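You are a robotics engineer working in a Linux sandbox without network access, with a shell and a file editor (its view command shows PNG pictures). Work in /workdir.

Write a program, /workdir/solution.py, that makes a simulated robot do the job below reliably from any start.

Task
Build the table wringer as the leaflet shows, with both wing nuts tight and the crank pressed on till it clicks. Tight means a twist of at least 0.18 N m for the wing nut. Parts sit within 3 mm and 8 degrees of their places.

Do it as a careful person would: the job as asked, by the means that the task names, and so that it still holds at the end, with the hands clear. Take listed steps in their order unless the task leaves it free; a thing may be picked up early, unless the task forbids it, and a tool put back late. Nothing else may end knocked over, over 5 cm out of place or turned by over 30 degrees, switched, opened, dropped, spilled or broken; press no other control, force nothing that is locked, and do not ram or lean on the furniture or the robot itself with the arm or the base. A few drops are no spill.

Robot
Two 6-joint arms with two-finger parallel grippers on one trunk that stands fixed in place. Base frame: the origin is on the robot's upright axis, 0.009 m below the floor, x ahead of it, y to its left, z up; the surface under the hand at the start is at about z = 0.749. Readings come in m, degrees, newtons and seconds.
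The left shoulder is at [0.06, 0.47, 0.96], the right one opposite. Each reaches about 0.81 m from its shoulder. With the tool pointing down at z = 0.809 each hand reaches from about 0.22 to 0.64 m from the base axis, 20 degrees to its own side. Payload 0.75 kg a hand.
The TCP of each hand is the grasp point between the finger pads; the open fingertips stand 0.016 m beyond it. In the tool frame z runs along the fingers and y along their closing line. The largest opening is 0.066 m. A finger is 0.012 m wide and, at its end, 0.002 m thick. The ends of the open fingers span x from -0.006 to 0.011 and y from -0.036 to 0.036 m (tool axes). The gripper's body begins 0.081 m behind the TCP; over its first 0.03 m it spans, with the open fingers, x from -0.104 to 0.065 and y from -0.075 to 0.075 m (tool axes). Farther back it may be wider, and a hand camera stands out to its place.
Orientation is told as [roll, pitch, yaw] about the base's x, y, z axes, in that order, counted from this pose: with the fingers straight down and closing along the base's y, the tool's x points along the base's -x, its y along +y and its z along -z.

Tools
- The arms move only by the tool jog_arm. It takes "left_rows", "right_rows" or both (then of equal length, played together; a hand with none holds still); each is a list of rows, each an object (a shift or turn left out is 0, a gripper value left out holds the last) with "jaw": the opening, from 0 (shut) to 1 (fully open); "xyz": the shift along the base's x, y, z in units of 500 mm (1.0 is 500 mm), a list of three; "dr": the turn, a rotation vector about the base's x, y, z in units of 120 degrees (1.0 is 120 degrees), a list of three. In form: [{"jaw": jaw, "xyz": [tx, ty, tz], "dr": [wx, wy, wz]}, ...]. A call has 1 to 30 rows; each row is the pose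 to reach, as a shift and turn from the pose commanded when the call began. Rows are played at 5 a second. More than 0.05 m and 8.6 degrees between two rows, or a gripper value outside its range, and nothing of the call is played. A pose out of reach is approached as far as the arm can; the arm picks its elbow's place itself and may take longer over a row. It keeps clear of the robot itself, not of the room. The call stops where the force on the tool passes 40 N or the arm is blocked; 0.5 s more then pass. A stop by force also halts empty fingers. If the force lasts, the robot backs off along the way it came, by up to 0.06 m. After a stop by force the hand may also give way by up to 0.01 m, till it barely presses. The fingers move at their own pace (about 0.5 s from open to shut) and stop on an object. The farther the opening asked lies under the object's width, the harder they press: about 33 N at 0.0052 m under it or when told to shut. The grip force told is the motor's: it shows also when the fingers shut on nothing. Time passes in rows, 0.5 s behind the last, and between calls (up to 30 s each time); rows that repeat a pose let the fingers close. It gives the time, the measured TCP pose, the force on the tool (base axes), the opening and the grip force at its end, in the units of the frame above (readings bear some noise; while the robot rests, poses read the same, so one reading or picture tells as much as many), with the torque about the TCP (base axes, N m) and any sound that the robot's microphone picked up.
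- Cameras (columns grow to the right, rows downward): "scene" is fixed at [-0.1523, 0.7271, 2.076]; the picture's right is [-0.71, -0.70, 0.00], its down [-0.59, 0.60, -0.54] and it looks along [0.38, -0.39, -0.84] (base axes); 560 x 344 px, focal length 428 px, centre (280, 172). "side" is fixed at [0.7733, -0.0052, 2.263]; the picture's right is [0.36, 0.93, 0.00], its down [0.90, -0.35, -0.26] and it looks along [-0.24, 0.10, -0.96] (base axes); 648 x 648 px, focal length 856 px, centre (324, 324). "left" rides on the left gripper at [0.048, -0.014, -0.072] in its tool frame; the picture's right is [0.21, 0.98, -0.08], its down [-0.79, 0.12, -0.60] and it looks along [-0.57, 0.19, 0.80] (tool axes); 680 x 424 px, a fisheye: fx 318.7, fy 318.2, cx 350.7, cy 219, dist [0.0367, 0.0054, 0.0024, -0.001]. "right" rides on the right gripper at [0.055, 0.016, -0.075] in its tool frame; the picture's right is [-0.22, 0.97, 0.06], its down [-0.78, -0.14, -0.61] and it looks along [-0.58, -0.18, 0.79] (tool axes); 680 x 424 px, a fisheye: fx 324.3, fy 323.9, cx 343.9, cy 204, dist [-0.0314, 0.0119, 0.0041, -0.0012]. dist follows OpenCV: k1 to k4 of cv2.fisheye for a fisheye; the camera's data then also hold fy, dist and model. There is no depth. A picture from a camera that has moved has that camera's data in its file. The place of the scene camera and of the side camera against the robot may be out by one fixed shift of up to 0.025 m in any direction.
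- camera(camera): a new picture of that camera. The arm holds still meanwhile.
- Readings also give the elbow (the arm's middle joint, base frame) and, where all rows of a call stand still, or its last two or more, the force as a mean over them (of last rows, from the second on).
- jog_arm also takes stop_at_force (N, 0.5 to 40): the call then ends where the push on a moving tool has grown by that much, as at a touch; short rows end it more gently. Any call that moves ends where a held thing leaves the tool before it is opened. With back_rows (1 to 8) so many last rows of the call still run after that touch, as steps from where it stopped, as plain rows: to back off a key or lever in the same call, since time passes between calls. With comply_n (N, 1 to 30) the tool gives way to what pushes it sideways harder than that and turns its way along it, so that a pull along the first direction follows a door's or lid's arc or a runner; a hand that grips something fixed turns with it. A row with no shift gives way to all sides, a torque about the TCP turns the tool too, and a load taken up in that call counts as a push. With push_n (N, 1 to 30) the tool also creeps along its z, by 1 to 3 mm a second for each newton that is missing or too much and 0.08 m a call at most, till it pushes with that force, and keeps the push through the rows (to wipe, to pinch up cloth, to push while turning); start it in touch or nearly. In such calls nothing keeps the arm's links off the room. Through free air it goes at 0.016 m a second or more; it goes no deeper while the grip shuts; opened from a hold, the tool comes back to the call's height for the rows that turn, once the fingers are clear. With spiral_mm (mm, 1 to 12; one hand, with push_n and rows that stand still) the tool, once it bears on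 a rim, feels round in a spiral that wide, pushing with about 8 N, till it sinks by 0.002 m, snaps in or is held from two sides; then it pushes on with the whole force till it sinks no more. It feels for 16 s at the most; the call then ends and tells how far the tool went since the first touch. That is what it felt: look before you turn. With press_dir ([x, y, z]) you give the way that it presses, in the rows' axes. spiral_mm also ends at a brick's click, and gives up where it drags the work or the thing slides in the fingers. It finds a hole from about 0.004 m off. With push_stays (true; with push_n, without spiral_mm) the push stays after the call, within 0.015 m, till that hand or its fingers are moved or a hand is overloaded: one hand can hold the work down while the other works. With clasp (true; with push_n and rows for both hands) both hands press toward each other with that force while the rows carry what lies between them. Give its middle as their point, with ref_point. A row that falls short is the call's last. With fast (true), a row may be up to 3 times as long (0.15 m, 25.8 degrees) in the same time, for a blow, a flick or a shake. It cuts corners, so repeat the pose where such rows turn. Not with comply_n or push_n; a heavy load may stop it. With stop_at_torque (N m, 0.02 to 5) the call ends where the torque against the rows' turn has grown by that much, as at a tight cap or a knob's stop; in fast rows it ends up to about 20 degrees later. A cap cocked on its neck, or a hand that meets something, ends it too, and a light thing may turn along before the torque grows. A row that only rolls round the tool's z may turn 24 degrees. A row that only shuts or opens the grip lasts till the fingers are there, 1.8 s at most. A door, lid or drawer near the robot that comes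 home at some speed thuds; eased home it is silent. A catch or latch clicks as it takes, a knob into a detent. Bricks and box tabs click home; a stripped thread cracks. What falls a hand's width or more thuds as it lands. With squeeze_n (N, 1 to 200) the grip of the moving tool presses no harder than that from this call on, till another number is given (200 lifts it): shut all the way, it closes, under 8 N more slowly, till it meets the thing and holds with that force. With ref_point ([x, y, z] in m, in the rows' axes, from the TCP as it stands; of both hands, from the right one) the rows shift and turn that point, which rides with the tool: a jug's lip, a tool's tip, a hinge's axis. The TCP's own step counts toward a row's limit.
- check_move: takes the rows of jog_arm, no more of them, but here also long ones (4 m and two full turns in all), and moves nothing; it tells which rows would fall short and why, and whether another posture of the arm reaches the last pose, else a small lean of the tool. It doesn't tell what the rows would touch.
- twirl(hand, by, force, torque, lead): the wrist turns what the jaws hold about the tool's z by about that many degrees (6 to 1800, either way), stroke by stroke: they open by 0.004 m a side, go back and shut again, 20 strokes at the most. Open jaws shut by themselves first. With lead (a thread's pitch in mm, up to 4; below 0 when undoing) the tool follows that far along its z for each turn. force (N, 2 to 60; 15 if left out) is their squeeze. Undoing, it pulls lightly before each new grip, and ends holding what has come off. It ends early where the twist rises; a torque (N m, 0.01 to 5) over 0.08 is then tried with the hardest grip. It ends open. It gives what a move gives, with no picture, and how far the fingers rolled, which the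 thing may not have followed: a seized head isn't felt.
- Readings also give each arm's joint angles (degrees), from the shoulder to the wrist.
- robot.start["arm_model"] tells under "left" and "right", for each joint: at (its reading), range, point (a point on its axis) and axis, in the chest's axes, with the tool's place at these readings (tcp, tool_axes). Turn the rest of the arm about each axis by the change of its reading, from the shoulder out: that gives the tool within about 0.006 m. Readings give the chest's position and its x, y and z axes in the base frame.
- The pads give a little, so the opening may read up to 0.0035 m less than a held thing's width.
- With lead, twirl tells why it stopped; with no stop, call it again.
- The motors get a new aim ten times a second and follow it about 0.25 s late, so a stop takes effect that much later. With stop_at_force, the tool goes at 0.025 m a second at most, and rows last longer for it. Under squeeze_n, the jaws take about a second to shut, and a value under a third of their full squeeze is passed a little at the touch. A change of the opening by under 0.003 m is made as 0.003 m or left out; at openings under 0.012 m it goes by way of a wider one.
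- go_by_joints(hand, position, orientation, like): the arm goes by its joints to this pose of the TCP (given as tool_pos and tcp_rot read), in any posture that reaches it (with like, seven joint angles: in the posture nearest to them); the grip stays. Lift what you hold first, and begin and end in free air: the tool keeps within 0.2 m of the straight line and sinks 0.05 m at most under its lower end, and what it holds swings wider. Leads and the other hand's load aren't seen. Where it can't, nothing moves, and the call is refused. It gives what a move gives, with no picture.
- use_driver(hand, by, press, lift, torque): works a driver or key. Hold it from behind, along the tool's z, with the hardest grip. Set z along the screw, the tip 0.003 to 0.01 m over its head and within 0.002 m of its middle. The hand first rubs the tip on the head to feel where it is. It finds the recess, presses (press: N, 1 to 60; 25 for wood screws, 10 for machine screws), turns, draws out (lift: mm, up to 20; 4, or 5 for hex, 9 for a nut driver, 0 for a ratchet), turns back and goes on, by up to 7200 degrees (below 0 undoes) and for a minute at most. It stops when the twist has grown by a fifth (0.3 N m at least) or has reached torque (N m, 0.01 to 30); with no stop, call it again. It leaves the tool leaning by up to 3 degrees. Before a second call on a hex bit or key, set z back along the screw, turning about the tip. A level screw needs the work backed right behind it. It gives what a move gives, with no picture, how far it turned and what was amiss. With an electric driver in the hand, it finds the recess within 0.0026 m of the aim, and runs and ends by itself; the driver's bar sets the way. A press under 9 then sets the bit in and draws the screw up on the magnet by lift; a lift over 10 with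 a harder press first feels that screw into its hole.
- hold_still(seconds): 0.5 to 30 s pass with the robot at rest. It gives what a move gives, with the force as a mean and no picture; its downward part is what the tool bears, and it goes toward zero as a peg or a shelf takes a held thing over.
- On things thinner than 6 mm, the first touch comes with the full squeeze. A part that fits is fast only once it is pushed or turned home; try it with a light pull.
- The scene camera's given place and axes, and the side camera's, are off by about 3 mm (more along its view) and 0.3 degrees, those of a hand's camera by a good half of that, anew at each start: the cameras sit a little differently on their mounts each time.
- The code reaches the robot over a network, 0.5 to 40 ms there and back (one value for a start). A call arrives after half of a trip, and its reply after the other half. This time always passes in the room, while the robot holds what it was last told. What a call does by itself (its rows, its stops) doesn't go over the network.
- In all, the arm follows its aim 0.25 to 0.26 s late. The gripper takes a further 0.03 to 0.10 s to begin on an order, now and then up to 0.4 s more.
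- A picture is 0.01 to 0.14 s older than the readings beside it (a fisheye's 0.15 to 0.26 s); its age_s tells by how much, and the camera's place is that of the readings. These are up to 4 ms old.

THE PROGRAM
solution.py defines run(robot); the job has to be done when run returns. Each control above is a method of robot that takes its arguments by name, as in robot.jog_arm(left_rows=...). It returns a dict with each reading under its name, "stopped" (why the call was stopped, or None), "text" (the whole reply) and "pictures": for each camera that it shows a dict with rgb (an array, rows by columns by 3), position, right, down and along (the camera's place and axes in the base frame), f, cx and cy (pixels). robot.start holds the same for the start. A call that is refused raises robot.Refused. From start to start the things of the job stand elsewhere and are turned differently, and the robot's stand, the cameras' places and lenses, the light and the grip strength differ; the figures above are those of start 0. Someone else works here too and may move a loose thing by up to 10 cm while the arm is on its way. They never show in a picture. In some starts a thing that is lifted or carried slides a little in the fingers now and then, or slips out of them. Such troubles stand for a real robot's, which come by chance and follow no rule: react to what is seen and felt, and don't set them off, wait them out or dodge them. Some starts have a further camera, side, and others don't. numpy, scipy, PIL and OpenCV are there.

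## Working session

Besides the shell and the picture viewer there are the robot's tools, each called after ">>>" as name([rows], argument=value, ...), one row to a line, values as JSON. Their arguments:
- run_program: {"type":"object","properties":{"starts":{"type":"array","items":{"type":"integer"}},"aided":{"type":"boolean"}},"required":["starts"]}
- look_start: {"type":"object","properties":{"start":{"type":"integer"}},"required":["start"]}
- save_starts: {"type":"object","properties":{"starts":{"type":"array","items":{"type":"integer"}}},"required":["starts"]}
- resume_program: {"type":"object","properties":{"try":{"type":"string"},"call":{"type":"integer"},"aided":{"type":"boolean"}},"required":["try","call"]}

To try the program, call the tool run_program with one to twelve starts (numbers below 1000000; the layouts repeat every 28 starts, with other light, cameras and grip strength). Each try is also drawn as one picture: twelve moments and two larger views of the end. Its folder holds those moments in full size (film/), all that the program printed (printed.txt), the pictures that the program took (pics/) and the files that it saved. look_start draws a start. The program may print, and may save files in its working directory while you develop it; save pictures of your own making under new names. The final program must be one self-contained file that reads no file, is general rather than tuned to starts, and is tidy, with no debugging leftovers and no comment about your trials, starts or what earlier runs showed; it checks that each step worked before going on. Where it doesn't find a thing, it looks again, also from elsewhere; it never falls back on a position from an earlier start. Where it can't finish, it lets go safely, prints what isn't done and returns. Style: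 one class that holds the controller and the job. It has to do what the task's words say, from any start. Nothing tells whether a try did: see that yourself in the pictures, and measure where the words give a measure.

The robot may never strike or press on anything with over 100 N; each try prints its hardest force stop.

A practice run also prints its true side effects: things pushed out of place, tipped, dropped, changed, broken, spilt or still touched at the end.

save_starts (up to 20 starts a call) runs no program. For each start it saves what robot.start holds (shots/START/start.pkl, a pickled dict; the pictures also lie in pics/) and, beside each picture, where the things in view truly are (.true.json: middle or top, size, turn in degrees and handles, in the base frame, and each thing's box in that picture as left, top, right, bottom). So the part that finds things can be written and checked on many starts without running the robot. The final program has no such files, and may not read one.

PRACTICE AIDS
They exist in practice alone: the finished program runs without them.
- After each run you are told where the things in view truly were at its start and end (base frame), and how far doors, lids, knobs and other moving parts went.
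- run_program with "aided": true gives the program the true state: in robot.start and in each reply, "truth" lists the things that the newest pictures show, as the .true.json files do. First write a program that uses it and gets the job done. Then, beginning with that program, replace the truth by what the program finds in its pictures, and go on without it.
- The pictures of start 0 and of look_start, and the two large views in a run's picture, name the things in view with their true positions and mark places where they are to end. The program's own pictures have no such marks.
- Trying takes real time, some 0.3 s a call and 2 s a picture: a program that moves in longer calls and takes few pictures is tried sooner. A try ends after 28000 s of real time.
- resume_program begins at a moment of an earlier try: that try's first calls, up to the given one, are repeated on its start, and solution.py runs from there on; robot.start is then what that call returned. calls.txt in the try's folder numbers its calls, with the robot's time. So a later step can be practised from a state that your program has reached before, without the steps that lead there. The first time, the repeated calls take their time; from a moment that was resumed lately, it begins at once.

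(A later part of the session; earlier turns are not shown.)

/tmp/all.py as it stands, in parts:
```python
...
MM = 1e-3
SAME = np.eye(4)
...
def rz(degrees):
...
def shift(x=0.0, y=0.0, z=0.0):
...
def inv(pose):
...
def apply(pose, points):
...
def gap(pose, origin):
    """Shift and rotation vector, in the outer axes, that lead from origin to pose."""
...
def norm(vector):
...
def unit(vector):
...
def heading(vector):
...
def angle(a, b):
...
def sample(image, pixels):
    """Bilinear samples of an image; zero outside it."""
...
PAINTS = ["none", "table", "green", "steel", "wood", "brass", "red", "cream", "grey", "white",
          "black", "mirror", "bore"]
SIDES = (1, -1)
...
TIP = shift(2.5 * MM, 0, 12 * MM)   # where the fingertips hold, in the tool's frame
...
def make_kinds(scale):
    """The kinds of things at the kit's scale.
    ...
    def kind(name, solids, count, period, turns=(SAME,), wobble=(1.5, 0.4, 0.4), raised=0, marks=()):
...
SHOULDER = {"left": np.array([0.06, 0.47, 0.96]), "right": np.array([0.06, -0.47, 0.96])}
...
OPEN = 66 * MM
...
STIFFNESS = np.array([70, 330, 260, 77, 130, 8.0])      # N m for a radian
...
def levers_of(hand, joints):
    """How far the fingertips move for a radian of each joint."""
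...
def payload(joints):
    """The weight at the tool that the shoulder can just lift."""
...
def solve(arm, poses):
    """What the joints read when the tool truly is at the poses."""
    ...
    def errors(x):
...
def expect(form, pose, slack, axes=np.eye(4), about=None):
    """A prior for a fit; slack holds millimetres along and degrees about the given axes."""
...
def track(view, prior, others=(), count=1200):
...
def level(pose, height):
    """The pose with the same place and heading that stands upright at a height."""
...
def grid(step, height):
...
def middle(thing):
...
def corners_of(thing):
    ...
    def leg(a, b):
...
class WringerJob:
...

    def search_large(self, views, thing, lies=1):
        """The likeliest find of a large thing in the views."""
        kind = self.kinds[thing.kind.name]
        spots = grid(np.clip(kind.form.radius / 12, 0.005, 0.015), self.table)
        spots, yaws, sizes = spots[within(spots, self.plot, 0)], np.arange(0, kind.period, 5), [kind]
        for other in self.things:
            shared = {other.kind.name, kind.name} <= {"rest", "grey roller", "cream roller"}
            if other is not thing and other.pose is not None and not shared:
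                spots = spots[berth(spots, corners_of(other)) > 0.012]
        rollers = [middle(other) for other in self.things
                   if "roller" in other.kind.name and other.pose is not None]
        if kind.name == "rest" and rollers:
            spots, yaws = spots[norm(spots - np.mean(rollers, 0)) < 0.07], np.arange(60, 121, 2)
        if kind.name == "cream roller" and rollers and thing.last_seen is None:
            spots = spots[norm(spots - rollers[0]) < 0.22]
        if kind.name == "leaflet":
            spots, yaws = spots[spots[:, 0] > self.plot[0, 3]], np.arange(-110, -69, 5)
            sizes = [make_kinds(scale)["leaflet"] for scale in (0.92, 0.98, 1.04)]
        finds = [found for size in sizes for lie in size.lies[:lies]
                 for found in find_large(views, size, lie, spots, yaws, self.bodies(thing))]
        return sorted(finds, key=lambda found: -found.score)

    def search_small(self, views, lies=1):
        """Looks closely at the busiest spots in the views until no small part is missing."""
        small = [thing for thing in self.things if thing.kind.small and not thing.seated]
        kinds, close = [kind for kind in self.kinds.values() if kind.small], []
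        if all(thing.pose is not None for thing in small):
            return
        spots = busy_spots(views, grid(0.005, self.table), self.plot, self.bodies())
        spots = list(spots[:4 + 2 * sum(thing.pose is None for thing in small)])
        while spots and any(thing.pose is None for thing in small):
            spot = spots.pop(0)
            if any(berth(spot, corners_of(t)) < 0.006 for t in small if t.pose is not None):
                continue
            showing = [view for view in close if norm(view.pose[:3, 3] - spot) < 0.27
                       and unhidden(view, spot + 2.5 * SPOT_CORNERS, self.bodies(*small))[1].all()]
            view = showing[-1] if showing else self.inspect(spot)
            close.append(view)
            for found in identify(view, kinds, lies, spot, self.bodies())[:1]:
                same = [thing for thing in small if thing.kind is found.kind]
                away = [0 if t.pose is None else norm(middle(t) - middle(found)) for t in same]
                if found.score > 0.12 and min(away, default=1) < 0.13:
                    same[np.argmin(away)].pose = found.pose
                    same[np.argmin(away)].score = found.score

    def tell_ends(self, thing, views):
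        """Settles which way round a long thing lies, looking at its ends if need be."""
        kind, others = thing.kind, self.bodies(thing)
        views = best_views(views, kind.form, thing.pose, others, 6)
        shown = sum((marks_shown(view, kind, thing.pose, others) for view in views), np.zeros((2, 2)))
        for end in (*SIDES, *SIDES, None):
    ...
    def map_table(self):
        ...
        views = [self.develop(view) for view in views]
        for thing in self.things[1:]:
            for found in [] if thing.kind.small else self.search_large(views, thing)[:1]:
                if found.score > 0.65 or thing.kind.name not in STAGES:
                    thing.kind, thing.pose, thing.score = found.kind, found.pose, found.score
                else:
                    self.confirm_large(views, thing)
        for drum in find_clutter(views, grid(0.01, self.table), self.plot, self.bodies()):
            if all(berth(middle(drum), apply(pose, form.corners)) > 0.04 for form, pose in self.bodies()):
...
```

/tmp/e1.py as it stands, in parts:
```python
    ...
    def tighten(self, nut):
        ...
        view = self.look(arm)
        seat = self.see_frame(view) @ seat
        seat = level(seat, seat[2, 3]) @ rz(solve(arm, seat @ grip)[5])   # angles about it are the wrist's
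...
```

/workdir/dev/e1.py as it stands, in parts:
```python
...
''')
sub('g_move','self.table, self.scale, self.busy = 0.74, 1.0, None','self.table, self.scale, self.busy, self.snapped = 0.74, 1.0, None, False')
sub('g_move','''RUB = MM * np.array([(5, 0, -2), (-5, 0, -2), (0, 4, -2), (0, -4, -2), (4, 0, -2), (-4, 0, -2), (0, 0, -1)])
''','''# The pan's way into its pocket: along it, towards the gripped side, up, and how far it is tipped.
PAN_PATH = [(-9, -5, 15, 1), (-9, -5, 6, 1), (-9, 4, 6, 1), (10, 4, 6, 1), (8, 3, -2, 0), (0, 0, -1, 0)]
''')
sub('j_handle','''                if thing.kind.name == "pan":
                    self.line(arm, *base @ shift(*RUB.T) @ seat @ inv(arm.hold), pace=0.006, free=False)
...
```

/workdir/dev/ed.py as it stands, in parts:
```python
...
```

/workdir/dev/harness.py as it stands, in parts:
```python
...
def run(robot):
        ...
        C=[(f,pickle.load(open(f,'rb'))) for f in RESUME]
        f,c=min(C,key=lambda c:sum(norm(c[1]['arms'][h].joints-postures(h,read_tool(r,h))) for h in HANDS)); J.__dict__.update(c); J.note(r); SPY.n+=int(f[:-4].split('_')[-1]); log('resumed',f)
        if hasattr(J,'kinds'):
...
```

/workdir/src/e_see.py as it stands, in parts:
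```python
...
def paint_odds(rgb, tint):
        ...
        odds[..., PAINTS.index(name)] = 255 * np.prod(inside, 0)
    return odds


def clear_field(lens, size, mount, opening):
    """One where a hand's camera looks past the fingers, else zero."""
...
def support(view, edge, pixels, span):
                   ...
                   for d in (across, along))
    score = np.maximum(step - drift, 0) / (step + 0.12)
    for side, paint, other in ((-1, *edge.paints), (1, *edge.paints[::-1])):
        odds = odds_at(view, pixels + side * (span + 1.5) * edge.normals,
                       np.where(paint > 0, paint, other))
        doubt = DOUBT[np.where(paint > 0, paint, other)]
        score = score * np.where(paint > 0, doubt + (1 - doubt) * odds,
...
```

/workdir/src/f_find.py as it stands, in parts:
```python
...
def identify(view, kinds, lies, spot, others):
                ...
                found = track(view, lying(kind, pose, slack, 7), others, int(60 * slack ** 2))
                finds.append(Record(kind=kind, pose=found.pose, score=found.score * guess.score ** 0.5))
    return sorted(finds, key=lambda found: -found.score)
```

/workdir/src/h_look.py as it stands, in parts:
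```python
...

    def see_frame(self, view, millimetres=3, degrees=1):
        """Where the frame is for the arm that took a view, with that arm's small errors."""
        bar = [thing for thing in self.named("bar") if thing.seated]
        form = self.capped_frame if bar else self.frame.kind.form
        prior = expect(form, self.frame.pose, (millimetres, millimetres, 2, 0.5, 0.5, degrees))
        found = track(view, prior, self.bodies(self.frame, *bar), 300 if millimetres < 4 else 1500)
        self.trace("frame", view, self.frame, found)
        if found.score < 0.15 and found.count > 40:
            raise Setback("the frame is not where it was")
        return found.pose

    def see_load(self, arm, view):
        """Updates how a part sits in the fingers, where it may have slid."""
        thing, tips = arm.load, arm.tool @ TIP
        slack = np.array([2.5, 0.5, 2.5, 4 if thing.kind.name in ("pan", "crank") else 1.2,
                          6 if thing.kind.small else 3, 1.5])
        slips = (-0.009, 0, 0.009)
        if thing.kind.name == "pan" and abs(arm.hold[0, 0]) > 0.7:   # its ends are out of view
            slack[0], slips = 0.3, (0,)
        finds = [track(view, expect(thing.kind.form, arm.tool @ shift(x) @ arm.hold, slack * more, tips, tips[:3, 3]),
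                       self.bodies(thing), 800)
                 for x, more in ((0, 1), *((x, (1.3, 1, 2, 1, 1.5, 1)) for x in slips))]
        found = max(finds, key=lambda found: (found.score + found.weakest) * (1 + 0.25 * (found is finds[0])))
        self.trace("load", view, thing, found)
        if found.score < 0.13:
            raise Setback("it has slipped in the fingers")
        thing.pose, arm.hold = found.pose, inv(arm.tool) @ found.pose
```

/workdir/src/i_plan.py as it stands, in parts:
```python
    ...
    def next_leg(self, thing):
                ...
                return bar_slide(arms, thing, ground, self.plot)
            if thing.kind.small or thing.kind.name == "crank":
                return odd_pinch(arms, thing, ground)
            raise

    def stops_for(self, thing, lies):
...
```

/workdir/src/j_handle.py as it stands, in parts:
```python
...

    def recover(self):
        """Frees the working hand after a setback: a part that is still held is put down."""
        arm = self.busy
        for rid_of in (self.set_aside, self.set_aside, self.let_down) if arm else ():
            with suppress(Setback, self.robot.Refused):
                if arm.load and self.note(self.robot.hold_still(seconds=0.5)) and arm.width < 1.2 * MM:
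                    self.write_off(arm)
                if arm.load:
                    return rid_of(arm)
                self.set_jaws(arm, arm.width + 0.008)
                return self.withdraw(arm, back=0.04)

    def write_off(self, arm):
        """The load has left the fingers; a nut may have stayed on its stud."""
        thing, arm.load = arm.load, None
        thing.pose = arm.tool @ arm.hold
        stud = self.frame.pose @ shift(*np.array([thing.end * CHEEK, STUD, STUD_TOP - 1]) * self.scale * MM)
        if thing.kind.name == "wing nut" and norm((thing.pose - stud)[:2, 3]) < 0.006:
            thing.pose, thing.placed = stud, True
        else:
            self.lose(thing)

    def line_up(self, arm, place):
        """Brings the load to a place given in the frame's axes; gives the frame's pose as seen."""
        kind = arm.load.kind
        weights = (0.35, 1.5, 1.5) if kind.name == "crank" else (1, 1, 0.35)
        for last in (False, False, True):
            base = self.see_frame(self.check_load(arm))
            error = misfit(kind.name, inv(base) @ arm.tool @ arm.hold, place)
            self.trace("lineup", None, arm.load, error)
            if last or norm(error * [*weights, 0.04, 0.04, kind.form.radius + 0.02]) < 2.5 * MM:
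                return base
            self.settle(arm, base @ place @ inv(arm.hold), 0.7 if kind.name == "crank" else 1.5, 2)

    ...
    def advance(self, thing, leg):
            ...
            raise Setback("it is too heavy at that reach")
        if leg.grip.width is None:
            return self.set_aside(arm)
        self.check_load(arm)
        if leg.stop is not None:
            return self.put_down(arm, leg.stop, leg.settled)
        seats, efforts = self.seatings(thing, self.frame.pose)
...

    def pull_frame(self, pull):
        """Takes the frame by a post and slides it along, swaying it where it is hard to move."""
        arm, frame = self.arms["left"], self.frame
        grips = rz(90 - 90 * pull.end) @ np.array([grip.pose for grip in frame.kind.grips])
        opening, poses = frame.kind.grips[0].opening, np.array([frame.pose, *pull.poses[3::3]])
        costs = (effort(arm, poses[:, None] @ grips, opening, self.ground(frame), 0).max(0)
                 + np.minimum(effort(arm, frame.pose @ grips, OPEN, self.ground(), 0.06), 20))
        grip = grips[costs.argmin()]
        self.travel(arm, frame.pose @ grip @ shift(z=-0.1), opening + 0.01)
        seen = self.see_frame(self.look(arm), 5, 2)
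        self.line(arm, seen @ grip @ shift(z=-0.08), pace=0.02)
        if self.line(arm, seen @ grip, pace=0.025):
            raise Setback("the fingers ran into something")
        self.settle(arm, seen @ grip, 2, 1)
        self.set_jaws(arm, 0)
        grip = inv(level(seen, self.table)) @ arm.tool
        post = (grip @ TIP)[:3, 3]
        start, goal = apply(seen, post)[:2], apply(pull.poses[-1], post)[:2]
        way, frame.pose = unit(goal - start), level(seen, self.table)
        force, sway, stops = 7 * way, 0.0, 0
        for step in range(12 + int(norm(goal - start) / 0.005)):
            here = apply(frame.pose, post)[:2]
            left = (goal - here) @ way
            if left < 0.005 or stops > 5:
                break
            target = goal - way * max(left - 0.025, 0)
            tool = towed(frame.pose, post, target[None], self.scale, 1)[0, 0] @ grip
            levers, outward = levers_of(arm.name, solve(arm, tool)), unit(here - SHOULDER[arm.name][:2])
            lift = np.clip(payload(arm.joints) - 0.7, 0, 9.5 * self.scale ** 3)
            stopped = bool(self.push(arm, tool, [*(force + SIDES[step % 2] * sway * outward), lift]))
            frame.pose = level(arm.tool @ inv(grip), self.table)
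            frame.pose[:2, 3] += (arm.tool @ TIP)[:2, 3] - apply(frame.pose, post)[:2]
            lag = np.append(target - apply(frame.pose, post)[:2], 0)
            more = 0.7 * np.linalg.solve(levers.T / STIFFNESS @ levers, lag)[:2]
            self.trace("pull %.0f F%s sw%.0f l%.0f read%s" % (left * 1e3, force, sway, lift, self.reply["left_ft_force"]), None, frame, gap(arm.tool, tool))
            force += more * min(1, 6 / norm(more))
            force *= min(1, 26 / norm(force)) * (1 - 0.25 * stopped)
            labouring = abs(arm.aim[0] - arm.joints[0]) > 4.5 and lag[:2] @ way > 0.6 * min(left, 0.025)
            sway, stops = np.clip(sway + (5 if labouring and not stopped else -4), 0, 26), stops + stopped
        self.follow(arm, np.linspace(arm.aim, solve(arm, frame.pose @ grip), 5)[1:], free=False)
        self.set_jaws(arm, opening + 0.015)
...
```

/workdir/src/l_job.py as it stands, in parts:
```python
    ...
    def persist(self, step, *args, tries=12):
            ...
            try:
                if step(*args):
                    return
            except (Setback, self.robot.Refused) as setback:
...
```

```bash
cd /workdir/dev; export PYTHONPATH=/workdir/dev; python /tmp/e1.py; cat > /tmp/e2.py <<'E'
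from ed import *
redef('j_handle','recover','''
    def recover(self):
        """Frees the working hand after a setback: a part that is still held is put down."""
        arm = self.busy
        for rid_of in (self.back_out, self.set_aside, self.set_aside, self.let_down) if arm else ():
            with suppress(Setback, self.robot.Refused):
                if arm.load and self.note(self.robot.hold_still(seconds=0.5)) and arm.width < 1.2 * MM:
                    self.write_off(arm)
                if not arm.load:
                    self.set_jaws(arm, arm.width + 0.008)
                    return self.withdraw(arm, back=0.04)
                rid_of(arm)
                if not arm.load:
                    return

    def way_left(self, arm):
        """How far the load is from its seat, if it is in line with it; else infinity."""
        name = arm.load.kind.name
        offset = gap(inv(self.frame.pose) @ arm.tool @ arm.hold, seat_of(name, arm.load.end, self.scale))[:3]
        along, *across = np.roll(offset, int(name != "crank"))
        return along if norm(np.array(across)) < 0.02 and along > -0.03 else np.inf

    def back_out(self, arm):
        """Draws a load that is partly in its place straight out; a nut is left on its stud."""
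        thing, left = arm.load, self.way_left(arm)
        lined_up, entry, _ = np.array(STAGES[thing.kind.name]) * self.scale * MM
        if thing.kind.name == "wing nut" and left < entry - 0.003:
            self.write_off(arm)
            self.release(arm)
        elif left < lined_up:
            way_out = self.frame.pose @ short_of(thing.kind.name, inv(self.frame.pose), lined_up - left + 0.005)
            self.line(arm, way_out @ arm.tool, pace=0.01, free=False)
''')
redef('j_handle','write_off','''
    def write_off(self, arm):
        """The load has left the fingers; over its seat, it may have dropped into place."""
        thing, left = arm.load, self.way_left(arm)
        name, thing.pose, arm.load = thing.kind.name, arm.tool @ arm.hold, None
        if left < STAGES[name][0] * self.scale * MM + 0.02:
            seat = short_of(name, seat_of(name, thing.end, self.scale), THREAD * (name == "wing nut"))
            thing.pose, thing.placed = self.frame.pose @ seat, True
        else:
            self.lose(thing)
''')
sub('j_handle','''        if leg.grip.width is None:
            return self.set_aside(arm)
''','''        if leg.grip.width is None:
            if arm.width < 1.2 * MM:
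                raise Setback("the fingers missed it")
            return self.set_aside(arm)
''')
redef('j_handle','pull_frame','''
    def pull_frame(self, pull):
        """Takes the frame by a post and slides it along, as far as the fingers keep their hold."""
        arm, frame = self.arms["left"], self.frame
        grips = rz(90 - 90 * pull.end) @ np.array([grip.pose for grip in frame.kind.grips])
        opening, poses = frame.kind.grips[0].opening, np.array([frame.pose, *pull.poses[3::3]])
        costs = (effort(arm, poses[:, None] @ grips, opening, self.ground(frame), 0).max(0)
                 + np.minimum(effort(arm, frame.pose @ grips, OPEN, self.ground(), 0.06), 20))
        grip = grips[costs.argmin()]
        self.travel(arm, frame.pose @ grip @ shift(z=-0.1), opening + 0.01)
        seen = self.see_frame(self.look(arm), 5, 2)
        self.line(arm, seen @ grip @ shift(z=-0.08), pace=0.02)
        if self.line(arm, seen @ grip, pace=0.025):
            raise Setback("the fingers ran into something")
        self.settle(arm, seen @ grip, 2, 1)
        self.set_jaws(arm, 0)
        frame.pose = level(seen, self.table)
        try:
            self.tow(arm, pull.poses[-1])
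        finally:
            self.push(arm, arm.tool, np.zeros(3), 4)
            self.set_jaws(arm, opening + 0.015)
            self.withdraw(arm, back=0.1)
        frame.pose = level(self.see_frame(self.look(arm), 8, 3), self.table)

    def tow(self, arm, end_pose):
        """Draws the held post ever harder towards its goal, swaying it where it is hard to move."""
        frame, grip = self.frame, inv(self.frame.pose) @ arm.tool
        post = (grip @ TIP)[:3, 3]
        start, goal = apply(frame.pose, post)[:2], apply(end_pose, post)[:2]
        way = unit(goal - start)
        force, sway, stops = 7 * way, 0.0, 0
        for step in range(12 + int(norm(goal - start) / 0.005)):
            here = apply(frame.pose, post)[:2]
            left, walked = (goal - here) @ way, norm((post - (grip @ TIP)[:3, 3]) * [1, 1, 0.5])
            if left < 0.005 or stops > 5 or walked > 0.007 or arm.width < 0.01:
                return
            target = goal - way * max(left - 0.025, 0)
            tool = towed(frame.pose, post, here[None] + 0.008 * way, self.scale, 1)[0, 0] @ grip
            tool[:2, 3] += target - (tool @ TIP)[:2, 3]
            levers, outward = levers_of(arm.name, solve(arm, tool)), unit(here - SHOULDER[arm.name][:2])
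            lift = np.clip(payload(arm.joints) - 0.7, 0, 9.5 * self.scale ** 3)
            stopped = bool(self.push(arm, tool, [*(force + SIDES[step % 2] * sway * outward), lift]))
            frame.pose = towed(frame.pose, post, (arm.tool @ TIP)[None, :2, 3], self.scale, 1)[0, 0]
            if step % 3 == 2:
                seen = self.see_frame(self.look(arm), 4, 4)
                frame.pose, post = level(seen, self.table), (inv(seen) @ arm.tool @ TIP)[:3, 3]
            lag = np.append(target - (arm.tool @ TIP)[:2, 3], 0)
            more = 0.7 * np.linalg.solve(levers.T / STIFFNESS @ levers, lag)[:2]
            self.trace("pull %.0f F%s sw%.0f l%.0f w%.0f walk%s" % (left * 1e3, force, sway, lift, arm.width * 1e3, 1e3 * (post - (grip @ TIP)[:3, 3])), None, frame, gap(arm.tool, tool))
            force += more * min(1, 6 / norm(more))
            force *= min(1, 26 / norm(force)) * (1 - 0.25 * stopped)
            labouring = abs(arm.aim[0] - arm.joints[0]) > 4.5 and lag[:2] @ way > 0.6 * min(left, 0.025)
            sway, stops = np.clip(sway + (5 if labouring and not stopped else -4), 0, 26), stops + stopped
''')
redef('h_look','see_frame','''
    def see_frame(self, view, millimetres=3, degrees=1):
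        """Where the frame is for the arm that took a view, with that arm's small errors."""
        bar = [thing for thing in self.named("bar") if thing.seated]
        form = self.capped_frame if bar else self.frame.kind.form
        prior = expect(form, self.frame.pose, (millimetres, millimetres, 2, 0.5, 0.5, degrees))
        found = track(view, prior, self.bodies(self.frame, *bar), 300 if millimetres < 4 else 1500)
        self.trace("frame", view, self.frame, found)
        strayed = norm(gap(found.pose, self.frame.pose) * [1, 1, 0, 0, 0, 0.1])
        if found.score < 0.15 and found.count > 40 or millimetres < 4 and strayed > 0.008:
            self.frame_astray = True
            raise Setback("the frame is not where it was")
        return found.pose

    def find_frame_again(self):
        """Looks for the frame from farther off; the parts that are in it have moved along."""
        frame, views, spots = self.frame, [], grid(0.01, self.table)
        wringer = [frame, *(thing for thing in self.things if thing.kind.name in STAGES and thing.placed)]
        spots = spots[norm(spots - frame.pose[:3, 3]) < 0.16]
        for _ in range(3):
            views.append(self.inspect(middle(frame), 0.3, wringer, views, ["left"]))
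            finds = find_large(views[-1:], frame.kind, SAME, spots, heading(frame.pose[:3, 0]) + np.arange(-60, 61, 5),
                               self.bodies(*wringer))
            finds = [track(views[-1], lying(frame.kind, guess.pose, 6, 2), self.bodies(*wringer))
                     for guess in (frame, *finds)]
            found = max(finds, key=lambda found: found.score)
            self.trace("again", views[-1], frame, found)
            if found.score > 0.22:
                motion, self.frame_astray = level(found.pose, self.table) @ inv(frame.pose), False
                for thing in wringer:
                    thing.pose = motion @ thing.pose
                return
        raise Setback("the frame is nowhere to be seen")
''')
sub('g_move','''self.table, self.scale, self.busy, self.snapped = 0.74, 1.0, None, False
''','''self.table, self.scale, self.busy = 0.74, 1.0, None
        self.snapped = self.frame_astray = False
''')
sub('l_job','''                if step(*args):
''','''                if self.frame_astray:
                    self.find_frame_again()
                if step(*args):
''')
sub('dev/harness.py','''J.__dict__.update(c);''','''J.frame_astray=False; J.__dict__.update(c);''')
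sub('i_plan','''            if thing.kind.small or thing.kind.name == "crank":
                return odd_pinch(arms, thing, ground)
            raise
''','''            if not thing.kind.small and thing.kind.name != "crank":
                raise
        overhead = [other for other in self.things if "roller" in other.kind.name and other.seated]
        try:
            return odd_pinch(arms, thing, self.ground(thing, *overhead))
        except Setback:
            self.lose(thing)
            raise
''')
E
python /tmp/e2.py; ./lo 054_start15 830 875 | cut -c1-150
```

```text
 0 0 == checkpoint find cpu 0
 832 1454 load wing s34 w29 n69 [0 0.1 0 -0.1 -0.6 0.7] dw -1.4
 832 1454 frame frame s47 w47 n284 [-4.6 4 -0.5 -0.2 -0.1 2.6] 
 832 1454 lineup wing [0.9 -11.1 12.6 1.3 0.1 0 ] 
 834 1456 load wing s40 w41 n77 [-0.1 0 0.1 0.1 0 0.4] dw -1.4
 834 1456 frame frame s45 w45 n224 [-4.7 3.7 -0.5 -0.2 0 2.3] 
 834 1456 lineup wing [0.7 1.3 -0.6 -0.3 -0.3 0 ] 
 835 1460 lower 3 wing [3.4 -1 11.4 -0.9 -0.9 0.3] 
 836 1465 STOP jog_arm stopped in row 21 (left hand): the held thing left the tool; the commanded pose is now the measured one
 836 1465 TEXT heard: thud
 837 1466 SETBACK it is not held as it should be
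Stopped at wing nut: it is not held as it should be Not done: wing nut, wing nut, crank
```

```bash
cd /workdir/dev; export PYTHONPATH=/workdir/dev; cat > /tmp/e3.py <<'E'
from ed import *
sub('j_handle','''            seat = short_of(name, seat_of(name, thing.end, self.scale), THREAD * (name == "wing nut"))
            thing.pose, thing.placed = self.frame.pose @ seat, True
''','''            left = {"wing nut": THREAD, "crank": left}.get(name, 0)
            thing.pose = self.frame.pose @ short_of(name, seat_of(name, thing.end, self.scale), left)
            thing.placed = True
''')
sub('h_look','''        strayed = norm(gap(found.pose, self.frame.pose) * [1, 1, 0, 0, 0, 0.1])
        if found.score < 0.15 and found.count > 40 or millimetres < 4 and strayed > 0.008:
''','''        strayed = norm(gap(found.pose, self.frame.pose) * [1, 1, 0, 0, 0, 0.1]) > 0.008
        if found.score < 0.15 and found.count > 40 or strayed and millimetres < 4 and view.hand == "left":
''')
redef('h_look','search_large','''
    def search_large(self, views, thing, lies=1):
        """The finds of a large thing in the views, the likeliest first."""
        kind, grey = self.kinds[thing.kind.name], self.named("grey roller")[0]
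        spots = grid(np.clip(kind.form.radius / 12, 0.005, 0.015), self.table)
        spots, yaws, sizes = spots[within(spots, self.plot, 0)], np.arange(0, kind.period, 5), [kind]
        for other in self.things:
            if other is not thing and other.pose is not None and other.kind.name != "rest":
                spots = spots[berth(spots, corners_of(other)) > 0.012]
        if kind.name == "cream roller" and thing.last_seen is None:   # it shares the grey one's rest
            beside = [(x, side * y, 0) for x in range(-12, 13, 4) for y in (68, 72, 76) for side in SIDES]
            spots = apply(level(grey.pose, self.table), np.array(beside) * self.scale * MM)
            yaws = heading(grey.pose[:3, 0]) + np.arange(-2, 3)
        if kind.name == "leaflet":
            spots, yaws = spots[spots[:, 0] > self.plot[0, 3]], np.arange(-110, -69, 5)
            sizes = [make_kinds(scale)["leaflet"] for scale in (0.92, 0.98, 1.04)]
        finds = [found for size in sizes for lie in size.lies[:lies]
                 for found in find_large(views, size, lie, spots, yaws, self.bodies(thing))]
        return sorted(finds, key=lambda found: -found.score)
''')
sub('h_look','''        for thing in self.things[1:]:
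            for found in [] if thing.kind.small else self.search_large(views, thing)[:1]:
                if found.score > 0.65 or thing.kind.name not in STAGES:
                    thing.kind, thing.pose, thing.score = found.kind, found.pose, found.score
                else:
                    self.confirm_large(views, thing)
''','''        for name, least in (("leaflet", -1), ("bar", 0.65), ("grey roller", 0.65), ("cream roller", 0.4),
                            ("pan", 0.65), ("crank", 0.65)):
            thing = self.named(name)[0]
            for found in self.search_large(views, thing)[:1]:
                if found.score > least:
                    thing.kind, thing.pose, thing.score = found.kind, found.pose, found.score
                else:
                    self.confirm_large(views, thing)
            if thing.pose is None and "roller" in name:
                raise Setback(f"the {name} is nowhere to be seen")
            if name == "cream roller":
                self.named("rest")[0].pose = level((thing.pose + self.named("grey roller")[0].pose) / 2, self.table)
''')
redef('h_look','search_small','''
    def search_small(self, views, lies=1):
        """Looks closely at the busiest spots in the views until no small part is missing."""
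        small = [thing for thing in self.things if thing.kind.small and not thing.placed]
        kinds, close = [kind for kind in self.kinds.values() if kind.small], []
        if all(thing.pose is not None for thing in small):
            return
        spots = busy_spots(views, grid(0.005, self.table), self.plot, self.bodies())
        spots = spots[np.min([norm((spots - place)[:, :2]) for place in SHOULDER.values()], 0) < 0.745]
        spots = list(spots[:4 + 2 * sum(thing.pose is None for thing in small)])
        while spots and any(thing.pose is None for thing in small):
            spot = spots.pop(0)
            if any(berth(spot, corners_of(t)) < 0.006 for t in small if t.pose is not None):
                continue
            showing = [view for view in close if norm(view.pose[:3, 3] - spot) < 0.27
                       and unhidden(view, spot + 2.5 * SPOT_CORNERS, self.bodies(*small))[1].all()]
            close.append(showing[-1] if showing else self.inspect(spot))
            finds = identify(close[-1], kinds, lies, spot, self.bodies())[:1]
            if finds and 0.07 < finds[0].score < 0.16:
                close.append(self.inspect(spot, 0.15, away_from=close[-1:]))
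                finds += identify(close[-1], kinds, lies, spot, self.bodies())[:1]
            for found in sorted(finds, key=lambda found: -found.score)[:1]:
                same = [thing for thing in small if thing.kind is found.kind]
                away = [0 if t.pose is None else norm(middle(t) - middle(found)) for t in same]
                if found.score > 0.12 and min(away, default=1) < 0.13:
                    same[np.argmin(away)].pose = found.pose
                    same[np.argmin(away)].score = found.score
''')
E
python /tmp/e3.py; grep -n "SHOULDER" ../src/d_arm.py | head -3; cat lib.py | head -60; cat fs3.py
```

```text
5:SHOULDER = {"left": np.array([0.06, 0.47, 0.96]), "right": np.array([0.06, -0.47, 0.96])}
13:SHOULDER_TORQUE = 12.05                                 # N m
20:    return (shift(*SHOULDER[hand]) @ rz(waist) @ ry(shoulder + ELBOW_BEND) @ shift(z=UPPER_ARM)
import sys,time,glob,os,re
from util import *
SRC=''.join(open(f).read() for f in sorted(glob.glob('/workdir/src/*.py'))); open('/tmp/all.py','w').write(SRC); exec(compile(SRC,'/tmp/all.py','exec'))
np.set_printoptions(suppress=True,precision=2,linewidth=200)
def tr(L,name):
    out=[]
    for r in L:
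        for t in r['truth']:
            if name in t['name'] and not any(norm(np.subtract(t['centre'],u['centre']))<.004 for u in out): out.append(t)
    return out
def tpose(o): return shift(*o['centre'][:2],o['foot_top_z'][0])@rz(o['yaw'])
def draw(v,items,z=2,crop=None,gam=.7,others=()):
    im=zoom((255*(v.rgb[...,::-1]/255.)**gam).astype(np.uint8),z); c=(340*z,212*z)
    for n,(form,T) in enumerate(items):
        o=edges_in(v,form,T,list(others)+[it for m,it in enumerate(items) if m!=n],1.5)
        for p in o.pixels: cv2.circle(im,tuple(np.round((p+.5)*z-.5).astype(int).tolist()),1 if z>=2 else 0,[(255,0,255),(255,255,0),(0,0,255)][n%3],-1)
        if n==0: c=project(v.lens,apply(inv(v.pose)@T,form.centre))*z
    return cv2.getRectSubPix(im,crop,(float(c[0]),float(c[1]))) if crop else im
def label(im,t): cv2.putText(im,t,(3,14),0,.45,(0,0,0),3); cv2.putText(im,t,(3,14),0,.45,(255,255,255),1); return im
def loadrun(pat,ck='end'):
    d=sorted(glob.glob('/workdir/runs/'+pat))[-1]; J=WringerJob.__new__(WringerJob); J.__dict__.update(pickle.load(open(sorted(glob.glob(d+'/ck_%s*'%ck))[-1],'rb')))
    V,seen=pickle.load(open(d+'/views.pkl','rb')); J.dir=d
    for h in HANDS:
        F=sorted(glob.glob(d+'/pics/*%s*.png'%h),key=lambda f:[int(a) for a in re.findall(r'\d+',os.path.basename(f))]); W=[v for v in V if v.hand==h]
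        for v,f in zip(W,F[len(F)-len(W):]): v.file=f
    J.kinds=make_kinds(J.scale); WringerJob.trace=lambda *a:None
    for t in J.things:
        if t.kind.name in STAGES or t is J.frame: t.kind=J.kinds[t.kind.name]
    return J,V,seen
def dev(J,v):
    if v.rgb is None: v.rgb=np.ascontiguousarray(cv2.imread(v.file)[...,::-1])
    return J.develop(v)
def topview(J,S,st=.003):
    x,y=np.mgrid[.95:.12:-st,1.0:-.75:-st]; im=np.ascontiguousarray((np.exp(mosaic(S,np.dstack([x,y,0*x+J.table]))[0])-8).astype(np.uint8)[...,::-1]); px=lambda p:(round((1.0-p[1])/st),round((.95-p[0])/st))
    cv2.polylines(im,[np.array([px(apply(J.plot,[a*.35,b*.7,0])) for a,b in((1,1),(1,-1),(-1,-1),(-1,1))])],True,(0,0,255),1)
    for t in J.things:
        if t.pose is not None:
            cv2.polylines(im,[cv2.convexHull(np.array([px(p) for p in corners_of(t)]))],True,(255,0,255),1)
            if getattr(t.kind,'small',0): cv2.putText(im,t.kind.name[:2],px(middle(t)+[0,-.025,0]),0,.4,(255,0,0),1)
    return im
PAL=np.float32([(0,0,0),(90,90,90),(0,200,0),(255,0,255),(20,70,130),(0,220,255),(0,0,255),(200,255,200),(255,120,0),(255,255,255),(60,0,0)])
def oddsim(v): return np.clip(v.odds/255.@PAL,0,255).astype(np.uint8)
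import sys; sys.path.insert(0,'/workdir/dev')
from lib import *
import lib
from multiprocessing import Pool
def one(f):
    J,_,_=loadrun(os.path.basename(f)[:-4],'plac'); kinds=[k for k in J.kinds.values() if k.small]; out=[]
    for h,lens,q,rgb,w,s,who,P in pickle.load(open(f,'rb')):
        if who=='near': continue
        for t,p in zip(J.things,P): t.pose=p
        v=J.develop(Record(hand=h,lens=lens,joints=q,rgb=rgb,width=w)); t=time.process_time(); r=identify(v,kinds,1,s,J.bodies())[:1]
        if who not in('none',) and r and r[0].score<.145: F=fit([v],lying(r[0].kind,r[0].pose,1,1)); cv2.imwrite('/tmp/w_%s_%d.jpg'%(f[4:-4],len(out)),label(draw(v,[(r[0].kind.form,r[0].pose)],2,(240,200)),'%.2f e%.2f w%.2f'%(r[0].score,F.score,F.weakest)))
        far=min(norm(s[:2]-SHOULDER[h][:2]) for h in HANDS)>.745
        out.append((who+'F'*int(far),r[0].kind.name[:2] if r else '-',r[0].score if r else 0,time.process_time()-t))
    return out
R=sum(Pool(2).map(one,sorted(glob.glob('ids/*'))),[]); D={}
for w,k,s,t in R: D.setdefault((w,k),[]).append(int(s*100))
for k in sorted(D): v=sorted(D[k]); print(k,len(v),v[-7:] if 'none' in k[0] else v[:8],np.median(v))
print('time',np.mean([r[3] for r in R]))
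```

```bash
cd /workdir/dev; cat > sl.py <<'E'
import sys; sys.path.insert(0,'/workdir/dev')
from lib import *
from multiprocessing import Pool
TN={'buffer':'buffer','brass block':'brass','wing nut':'nut','bearing':'bearing'}
def one(run):
    J,V,seen=loadrun(run); out=[]; VN={v.n:v for v in V}; prev=None; last={}
    def tr_(J,what,view,thing,x): last['f']=x
    WringerJob.trace=tr_
    for l in open(J.dir+'/out.txt'):
        w=l.split()
        if len(w)>3 and w[2]=='LEG': fresh=True
        if len(w)<4 or w[2]!='lying': continue
        n=int(w[0]); v=VN[n]; afresh,fresh=fresh,False
        if not afresh or not hasattr(v,'file'): continue
        for t,(_,p) in zip(J.things,v.things): t.pose=p
        J.arms[v.hand].bias=v.bias; v=dev(J,v); tip=(v.pose@inv(v.mount)@shift(z=.08))[:3,3]
        t=min((t for t in J.things if t.kind.name.startswith(w[3]) and t.pose is not None),key=lambda t:norm(middle(t)-tip))
        if not t.kind.small: continue
        O=[o for m,x in seen if m==n for o in x if TN[t.kind.name] in o['name']]
        o=min(O,key=lambda o:norm(o['centre']-middle(t)),default=None); d0=norm((o['centre']-middle(t))[:2]) if o else 1; tilt0=angle(t.pose[:3,2],[0,0,1])
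        try: J.see_lying(v,t,True); ok=True
        except Setback: ok=False
        f=last['f']; d=norm((o['centre']-apply(f.pose,t.kind.form.centre))[:2]) if o else 1; tilt=angle(f.pose[:3,2],[0,0,1])
        good=o is not None and d<.007 and abs(abs(tilt-90)-abs(o['tilt']-90))<25
        res='ok' if ok and good else 'WRONG' if ok else 'gone' if d0>.025 else 'MISS'
        if res in('WRONG','MISS'): cv2.imwrite('/tmp/w_%s_%d.jpg'%(run,n),label(draw(v,[(t.kind.form,f.pose)],2,(330,260)),'%s %s@%d %.2f'%(res,run[2:3]+run[9:],n,f.score)))
        out.append((t.kind.name,res,run,n,f.score,f.weakest,d0*1e3,d*1e3,tilt0,tilt,o and o['tilt']))
        v.__dict__.clear()
    return out
os.system('rm -f /tmp/w_*')
runs=[os.path.basename(d) for d in sorted(glob.glob('../runs/043_*')+glob.glob('../runs/054_*')) if os.path.exists(d+'/views.pkl') and glob.glob(d+'/ck_bear*')]
R=sum(Pool(2).map(one,runs,1),[]); D={}
for r in R: D.setdefault(r[:2],[]).append(int(r[4]*100))
for k in sorted(D): v=sorted(D[k]); print(k,len(v),v[:10],np.median(v))
for r in R:
    if r[1] in('WRONG','MISS'): print('%s %s %s@%d s%.2f w%.2f d0 %.0f d %.0f tilt %.0f>%.0f true %s'%r)
E
time python sl.py; cat tw
```

```text
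('bearing', 'WRONG') 11 [16, 17, 18, 19, 22, 24, 25, 26, 28, 30] 24.0
('bearing', 'ok') 61 [19, 20, 23, 24, 25, 25, 25, 25, 26, 26] 33.0
('brass block', 'MISS') 3 [9, 14, 14] 14.0
('brass block', 'WRONG') 7 [15, 15, 17, 24, 29, 40, 51] 24.0
('brass block', 'gone') 1 [5] 5.0
('brass block', 'ok') 40 [15, 16, 20, 20, 22, 24, 25, 25, 27, 28] 38.0
('buffer', 'WRONG') 13 [18, 20, 21, 21, 23, 24, 26, 27, 28, 37] 26.0
('buffer', 'gone') 1 [0] 0.0
('buffer', 'ok') 54 [29, 29, 32, 35, 38, 50, 50, 50, 53, 53] 59.5
('wing nut', 'WRONG') 18 [15, 22, 27, 28, 29, 29, 31, 32, 34, 34] 34.0
('wing nut', 'gone') 3 [2, 3, 3] 3.0
('wing nut', 'ok') 59 [28, 29, 30, 31, 31, 32, 32, 32, 32, 32] 38.0
bearing WRONG 043_start15@247 s0.18 w0.18 d0 4 d 14 tilt 0>90 true 0
bearing WRONG 043_start15@251 s0.20 w0.20 d0 15 d 15 tilt 90>90 true 0
wing nut WRONG 043_start28@47 s0.30 w0.29 d0 7 d 9 tilt 95>94 true 90
wing nut WRONG 043_start28@72 s0.34 w0.35 d0 6 d 8 tilt 94>93 true 90
bearing WRONG 043_start28@205 s0.26 w0.16 d0 3 d 7 tilt 0>0 true 0
bearing WRONG 043_start28@243 s0.34 w0.24 d0 4 d 8 tilt 0>0 true 0
brass block WRONG 043_start28@320 s0.30 w0.26 d0 1 d 7 tilt 0>0 true 0
buffer WRONG 043_start28@428 s0.19 w0.15 d0 4 d 2 tilt 90>90 true 24
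buffer WRONG 043_start28@438 s0.20 w0.19 d0 3 d 4 tilt 90>90 true 24
bearing WRONG 043_start33@179 s0.31 w0.21 d0 7 d 5 tilt 90>0 true 90
bearing WRONG 043_start33@240 s0.25 w0.18 d0 7 d 8 tilt 0>90 true 180
wing nut WRONG 043_start33@592 s0.37 w0.35 d0 9 d 7 tilt 94>92 true 90
buffer WRONG 043_start35@429 s0.28 w0.27 d0 1 d 7 tilt 0>0 true 28
buffer WRONG 043_start35@433 s0.26 w0.25 d0 1 d 8 tilt 90>0 true 28
buffer WRONG 043_start35@437 s0.24 w0.24 d0 5 d 4 tilt 180>0 true 28
buffer WRONG 043_start35@462 s0.37 w0.36 d0 7 d 8 tilt 2>2 true 0
buffer WRONG 043_start35@490 s0.39 w0.35 d0 7 d 8 tilt 2>2 true 0
wing nut WRONG 043_start35@577 s0.28 w0.28 d0 4 d 7 tilt 94>95 true 90
wing nut WRONG 043_start35@622 s0.40 w0.39 d0 10 d 9 tilt 0>1 true 0
wing nut WRONG 043_start35@722 s0.16 w0.16 d0 6 d 11 tilt 95>94 true 90
wing nut WRONG 043_start35@750 s0.40 w0.38 d0 9 d 9 tilt 0>1 true 0
buffer WRONG 043_start7@463 s0.21 w0.23 d0 5 d 13 tilt 0>0 true 2
buffer WRONG 043_start7@484 s0.24 w0.24 d0 4 d 8 tilt 0>0 true 28
buffer WRONG 043_start7@490 s0.21 w0.16 d0 8 d 5 tilt 90>90 true 28
buffer WRONG 043_start7@604 s0.56 w0.51 d0 1000 d 1000 tilt 0>0 true None
buffer WRONG 043_start7@646 s0.62 w0.62 d0 1000 d 1000 tilt 0>0 true None
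bearing WRONG 054_start15@140 s0.25 w0.26 d0 4 d 8 tilt 0>0 true 0
bearing WRONG 054_start15@291 s0.22 w0.22 d0 4 d 13 tilt 0>90 true 0
wing nut WRONG 054_start28@49 s0.30 w0.29 d0 7 d 8 tilt 95>94 true 90
bearing WRONG 054_start33@178 s0.28 w0.15 d0 10 d 4 tilt 0>90 true 0
bearing WRONG 054_start33@183 s0.18 w0.16 d0 26 d 73 tilt 90>180 true 0
bearing WRONG 054_start33@225 s0.16 w0.14 d0 73 d 89 tilt 0>180 true 0
brass block MISS 054_start33@416 s0.15 w0.10 d0 2 d 27 tilt 0>90 true 10
brass block MISS 054_start33@482 s0.15 w0.15 d0 3 d 3 tilt 0>0 true 10
brass block WRONG 054_start33@512 s0.16 w0.15 d0 4 d 16 tilt 0>90 true 10
brass block WRONG 054_start33@516 s0.15 w0.15 d0 24 d 23 tilt 90>90 true 10
brass block WRONG 054_start33@543 s0.24 w0.22 d0 15 d 18 tilt 90>0 true 10
brass block MISS 054_start33@548 s0.09 w0.08 d0 16 d 14 tilt 0>0 true 10
brass block WRONG 054_start33@552 s0.17 w0.19 d0 28 d 1 tilt 90>90 true 10
brass block WRONG 054_start35@325 s0.52 w0.52 d0 6 d 7 tilt 0>0 true 0
buffer WRONG 054_start35@456 s0.28 w0.27 d0 3 d 8 tilt 0>0 true 26
wing nut WRONG 054_start35@511 s0.23 w0.24 d0 7 d 11 tilt 95>94 true 90
wing nut WRONG 054_start35@515 s0.38 w0.31 d0 10 d 9 tilt 92>94 true 90
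wing nut WRONG 054_start35@530 s0.31 w0.31 d0 7 d 10 tilt 95>93 true 90
wing nut WRONG 054_start35@544 s0.39 w0.35 d0 11 d 10 tilt 0>1 true 0
wing nut WRONG 054_start35@581 s0.28 w0.24 d0 5 d 8 tilt 95>95 true 90
wing nut WRONG 054_start35@597 s0.33 w0.31 d0 6 d 8 tilt 95>94 true 90
wing nut WRONG 054_start35@612 s0.42 w0.37 d0 10 d 10 tilt 0>2 true 0
wing nut WRONG 054_start35@645 s0.41 w0.43 d0 17 d 9 tilt 0>2 true 0
brass block WRONG 054_start7@312 s0.40 w0.36 d0 9 d 7 tilt 0>0 true 0
wing nut WRONG 054_start7@548 s0.35 w0.31 d0 9 d 8 tilt 0>2 true 0
wing nut WRONG 054_start7@685 s0.36 w0.35 d0 9 d 9 tilt 0>3 true 0
#!/usr/bin/env python
import cv2,glob,numpy as np,os
F=sorted(glob.glob('/tmp/w_*')); I=[cv2.imread(f) for f in F]
while len(I)%5: I.append(I[0]*0)
cv2.imwrite('/tmp/t.jpg',np.vstack([np.hstack(I[i:i+5]) for i in range(0,len(I),5)])); [os.remove(f) for f in F]
real	1m34.511s
user	3m2.900s
sys	0m3.589s
```

```bash
cd /workdir/dev; cd /tmp; mkdir -p keep; rm -f keep/*; for k in 043_start15_247 043_start33_179 043_start33_240 054_start15_291 054_start33_178 054_start33_183 054_start33_225 054_start33_416 054_start33_482 054_start33_543 043_start28_428 043_start35_429 043_start7_463 043_start7_490 054_start35_456; do cp w_$k.jpg keep/; done; rm w_*; cp keep/* .; cd /workdir/dev; ./tw; sed -i 's/d<.007/d<.0115/' sl.py; ./lo 054_start33 331 425 | grep -v "frame frame" | cut -c1-140
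```

```text
 0 0 == checkpoint find cpu 0
 331 552 seated brass s46 w37 n85 [-0.3 -0.1 -1.6 -0.5 1 0.2] 
 331 552 SEAT brass [0.1 0.2 -0.9 -1.6 -0.4 0.5] [0.1 -0.2 -2.1] tilt 4 yaw -85.0 z [0.861, 0.906]
 331 552 == checkpoint bras-1 cpu 104
 331 552 LEG brass right cost 5.7 at [391.6 -161 769 ] tilt 15 [296.1 48.4 747.5]
 334 559 lying brass s29 w28 n165 [-5.7 -6.5 -0.3 0.1 -0.1 0.5] 
 336 561 lying brass s33 w33 n173 [0.2 0.5 1.1 0 -0.1 0.1] 
 337 563 grasp brass [-0.7 0.7 0.6 -0.2 0 -0.1] 
 340 566 load brass s45 w41 n155 [0 -0.4 -0.5 0 0.3 -0.3] dw -0.0
 342 569 load brass s31 w30 n149 [-0.1 -0.2 0.1 -0.1 -0.3 -0.5] dw -0.0
 345 574 down brass [3.5 3.1 6.9 0.9 -0.3 0.1] 
 347 577 LEG brass left cost 0.4 at [296.1 48.4 769 ] tilt 0 seat
 350 583 lying brass s15 w14 n170 [2.5 3.9 -0.4 -0.1 -0.2 -2.1] 
 350 583 SETBACK it is not where it was
 414 683 LEG brass left cost 0.3 at [298.7 52 769.8] tilt 0 seat
 416 687 lying brass s13 w11 n173 [-9.3 33.9 14.3 87.2 22.9 -1.4] 
 416 687 SETBACK it is not where it was
Stopped at wing nut: it is nowhere to be seen Not done: wing nut, wing nut, crank
```

View /tmp/t.jpg

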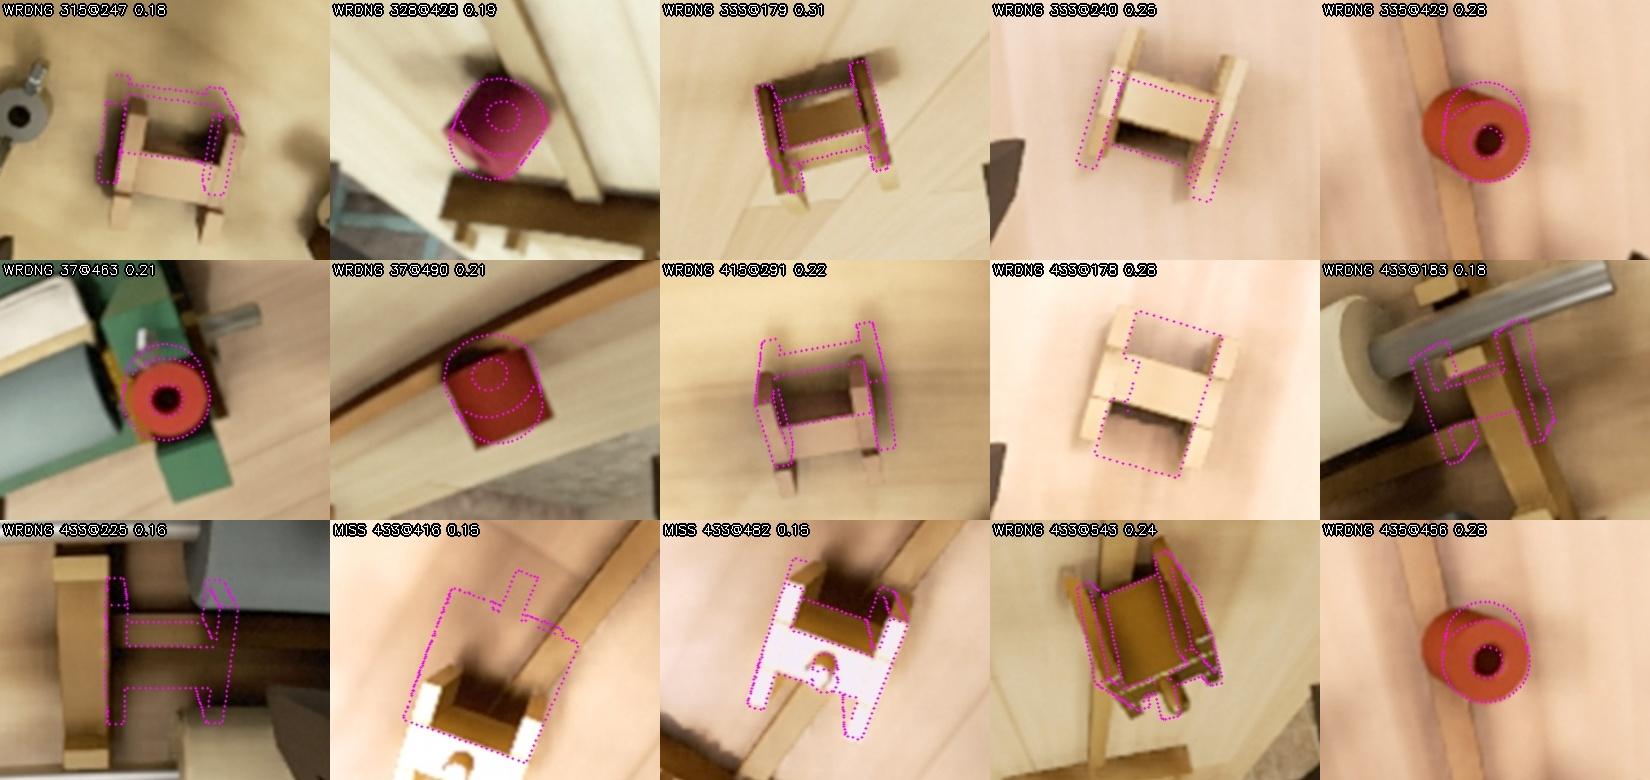

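```bash
cd /workdir/dev; export PYTHONPATH=/workdir/dev; cp ../src/e_see.py /tmp/e_see_old.py; python - <<'E'
from ed import *
sub('e_see','''    score = np.maximum(step - drift, 0) / (step + 0.12)
''','''    score = np.maximum(step - drift, 0) / (step + 0.12)
    if span < 2 and PAINTS.index("wood") in edge.paints:   # its faint edges vie with its soft shadow's
        ramp = norm(sample(view.blurred[span], pixels + 3 * across) - sample(view.blurred[span], pixels - 3 * across))
        score = score ** 0.75 * np.clip((step / (ramp + 1e-6) - 0.34) / 0.16, 0.1, 1)
''')
sub('e_see','''    return odds


def clear_field''','''    odds[rgb.min(2) > 240, PAINTS.index("brass")] = 200   # glare
    return odds


def clear_field''')
sub('f_find','''finds.append(Record(kind=kind, pose=found.pose, score=found.score * guess.score ** 0.5))''','''usual = 1 if lie is kind.lies[0] or kind.name == "wing nut" else 0.8
                finds.append(Record(kind=kind, pose=found.pose, score=usual * found.score * guess.score ** 0.5))''')
sub('h_look','''        found = max(finds, key=lambda found: found.score)
        self.trace("lying"''','''        found = max(finds, key=lambda found: found.score * (4 + max(found.pose[2, :3] @ thing.pose[2, :3], 0)))
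        self.trace("lying"''')
E
python sl.py | grep -v "^wing\|^buffer"; ./tw; cp /tmp/t.jpg /tmp/t1.jpg; python fs3.py
```

```text
Traceback (most recent call last):
  File "/workdir/dev/sl.py", line 2, in <module>
    from lib import *
  File "/workdir/dev/lib.py", line 2, in <module>
    from util import *
  File "/workdir/dev/util.py", line 1, in <module>
    import json,pickle,glob,numpy as np,cv2
ModuleNotFoundError: No module named 'cv2'
Traceback (most recent call last):
  File "/workdir/dev/./tw", line 2, in <module>
    import cv2,glob,numpy as np,os
ModuleNotFoundError: No module named 'cv2'
Traceback (most recent call last):
  File "/workdir/dev/fs3.py", line 2, in <module>
    from lib import *
  File "/workdir/dev/lib.py", line 2, in <module>
    from util import *
  File "/workdir/dev/util.py", line 1, in <module>
    import json,pickle,glob,numpy as np,cv2
ModuleNotFoundError: No module named 'cv2'
```

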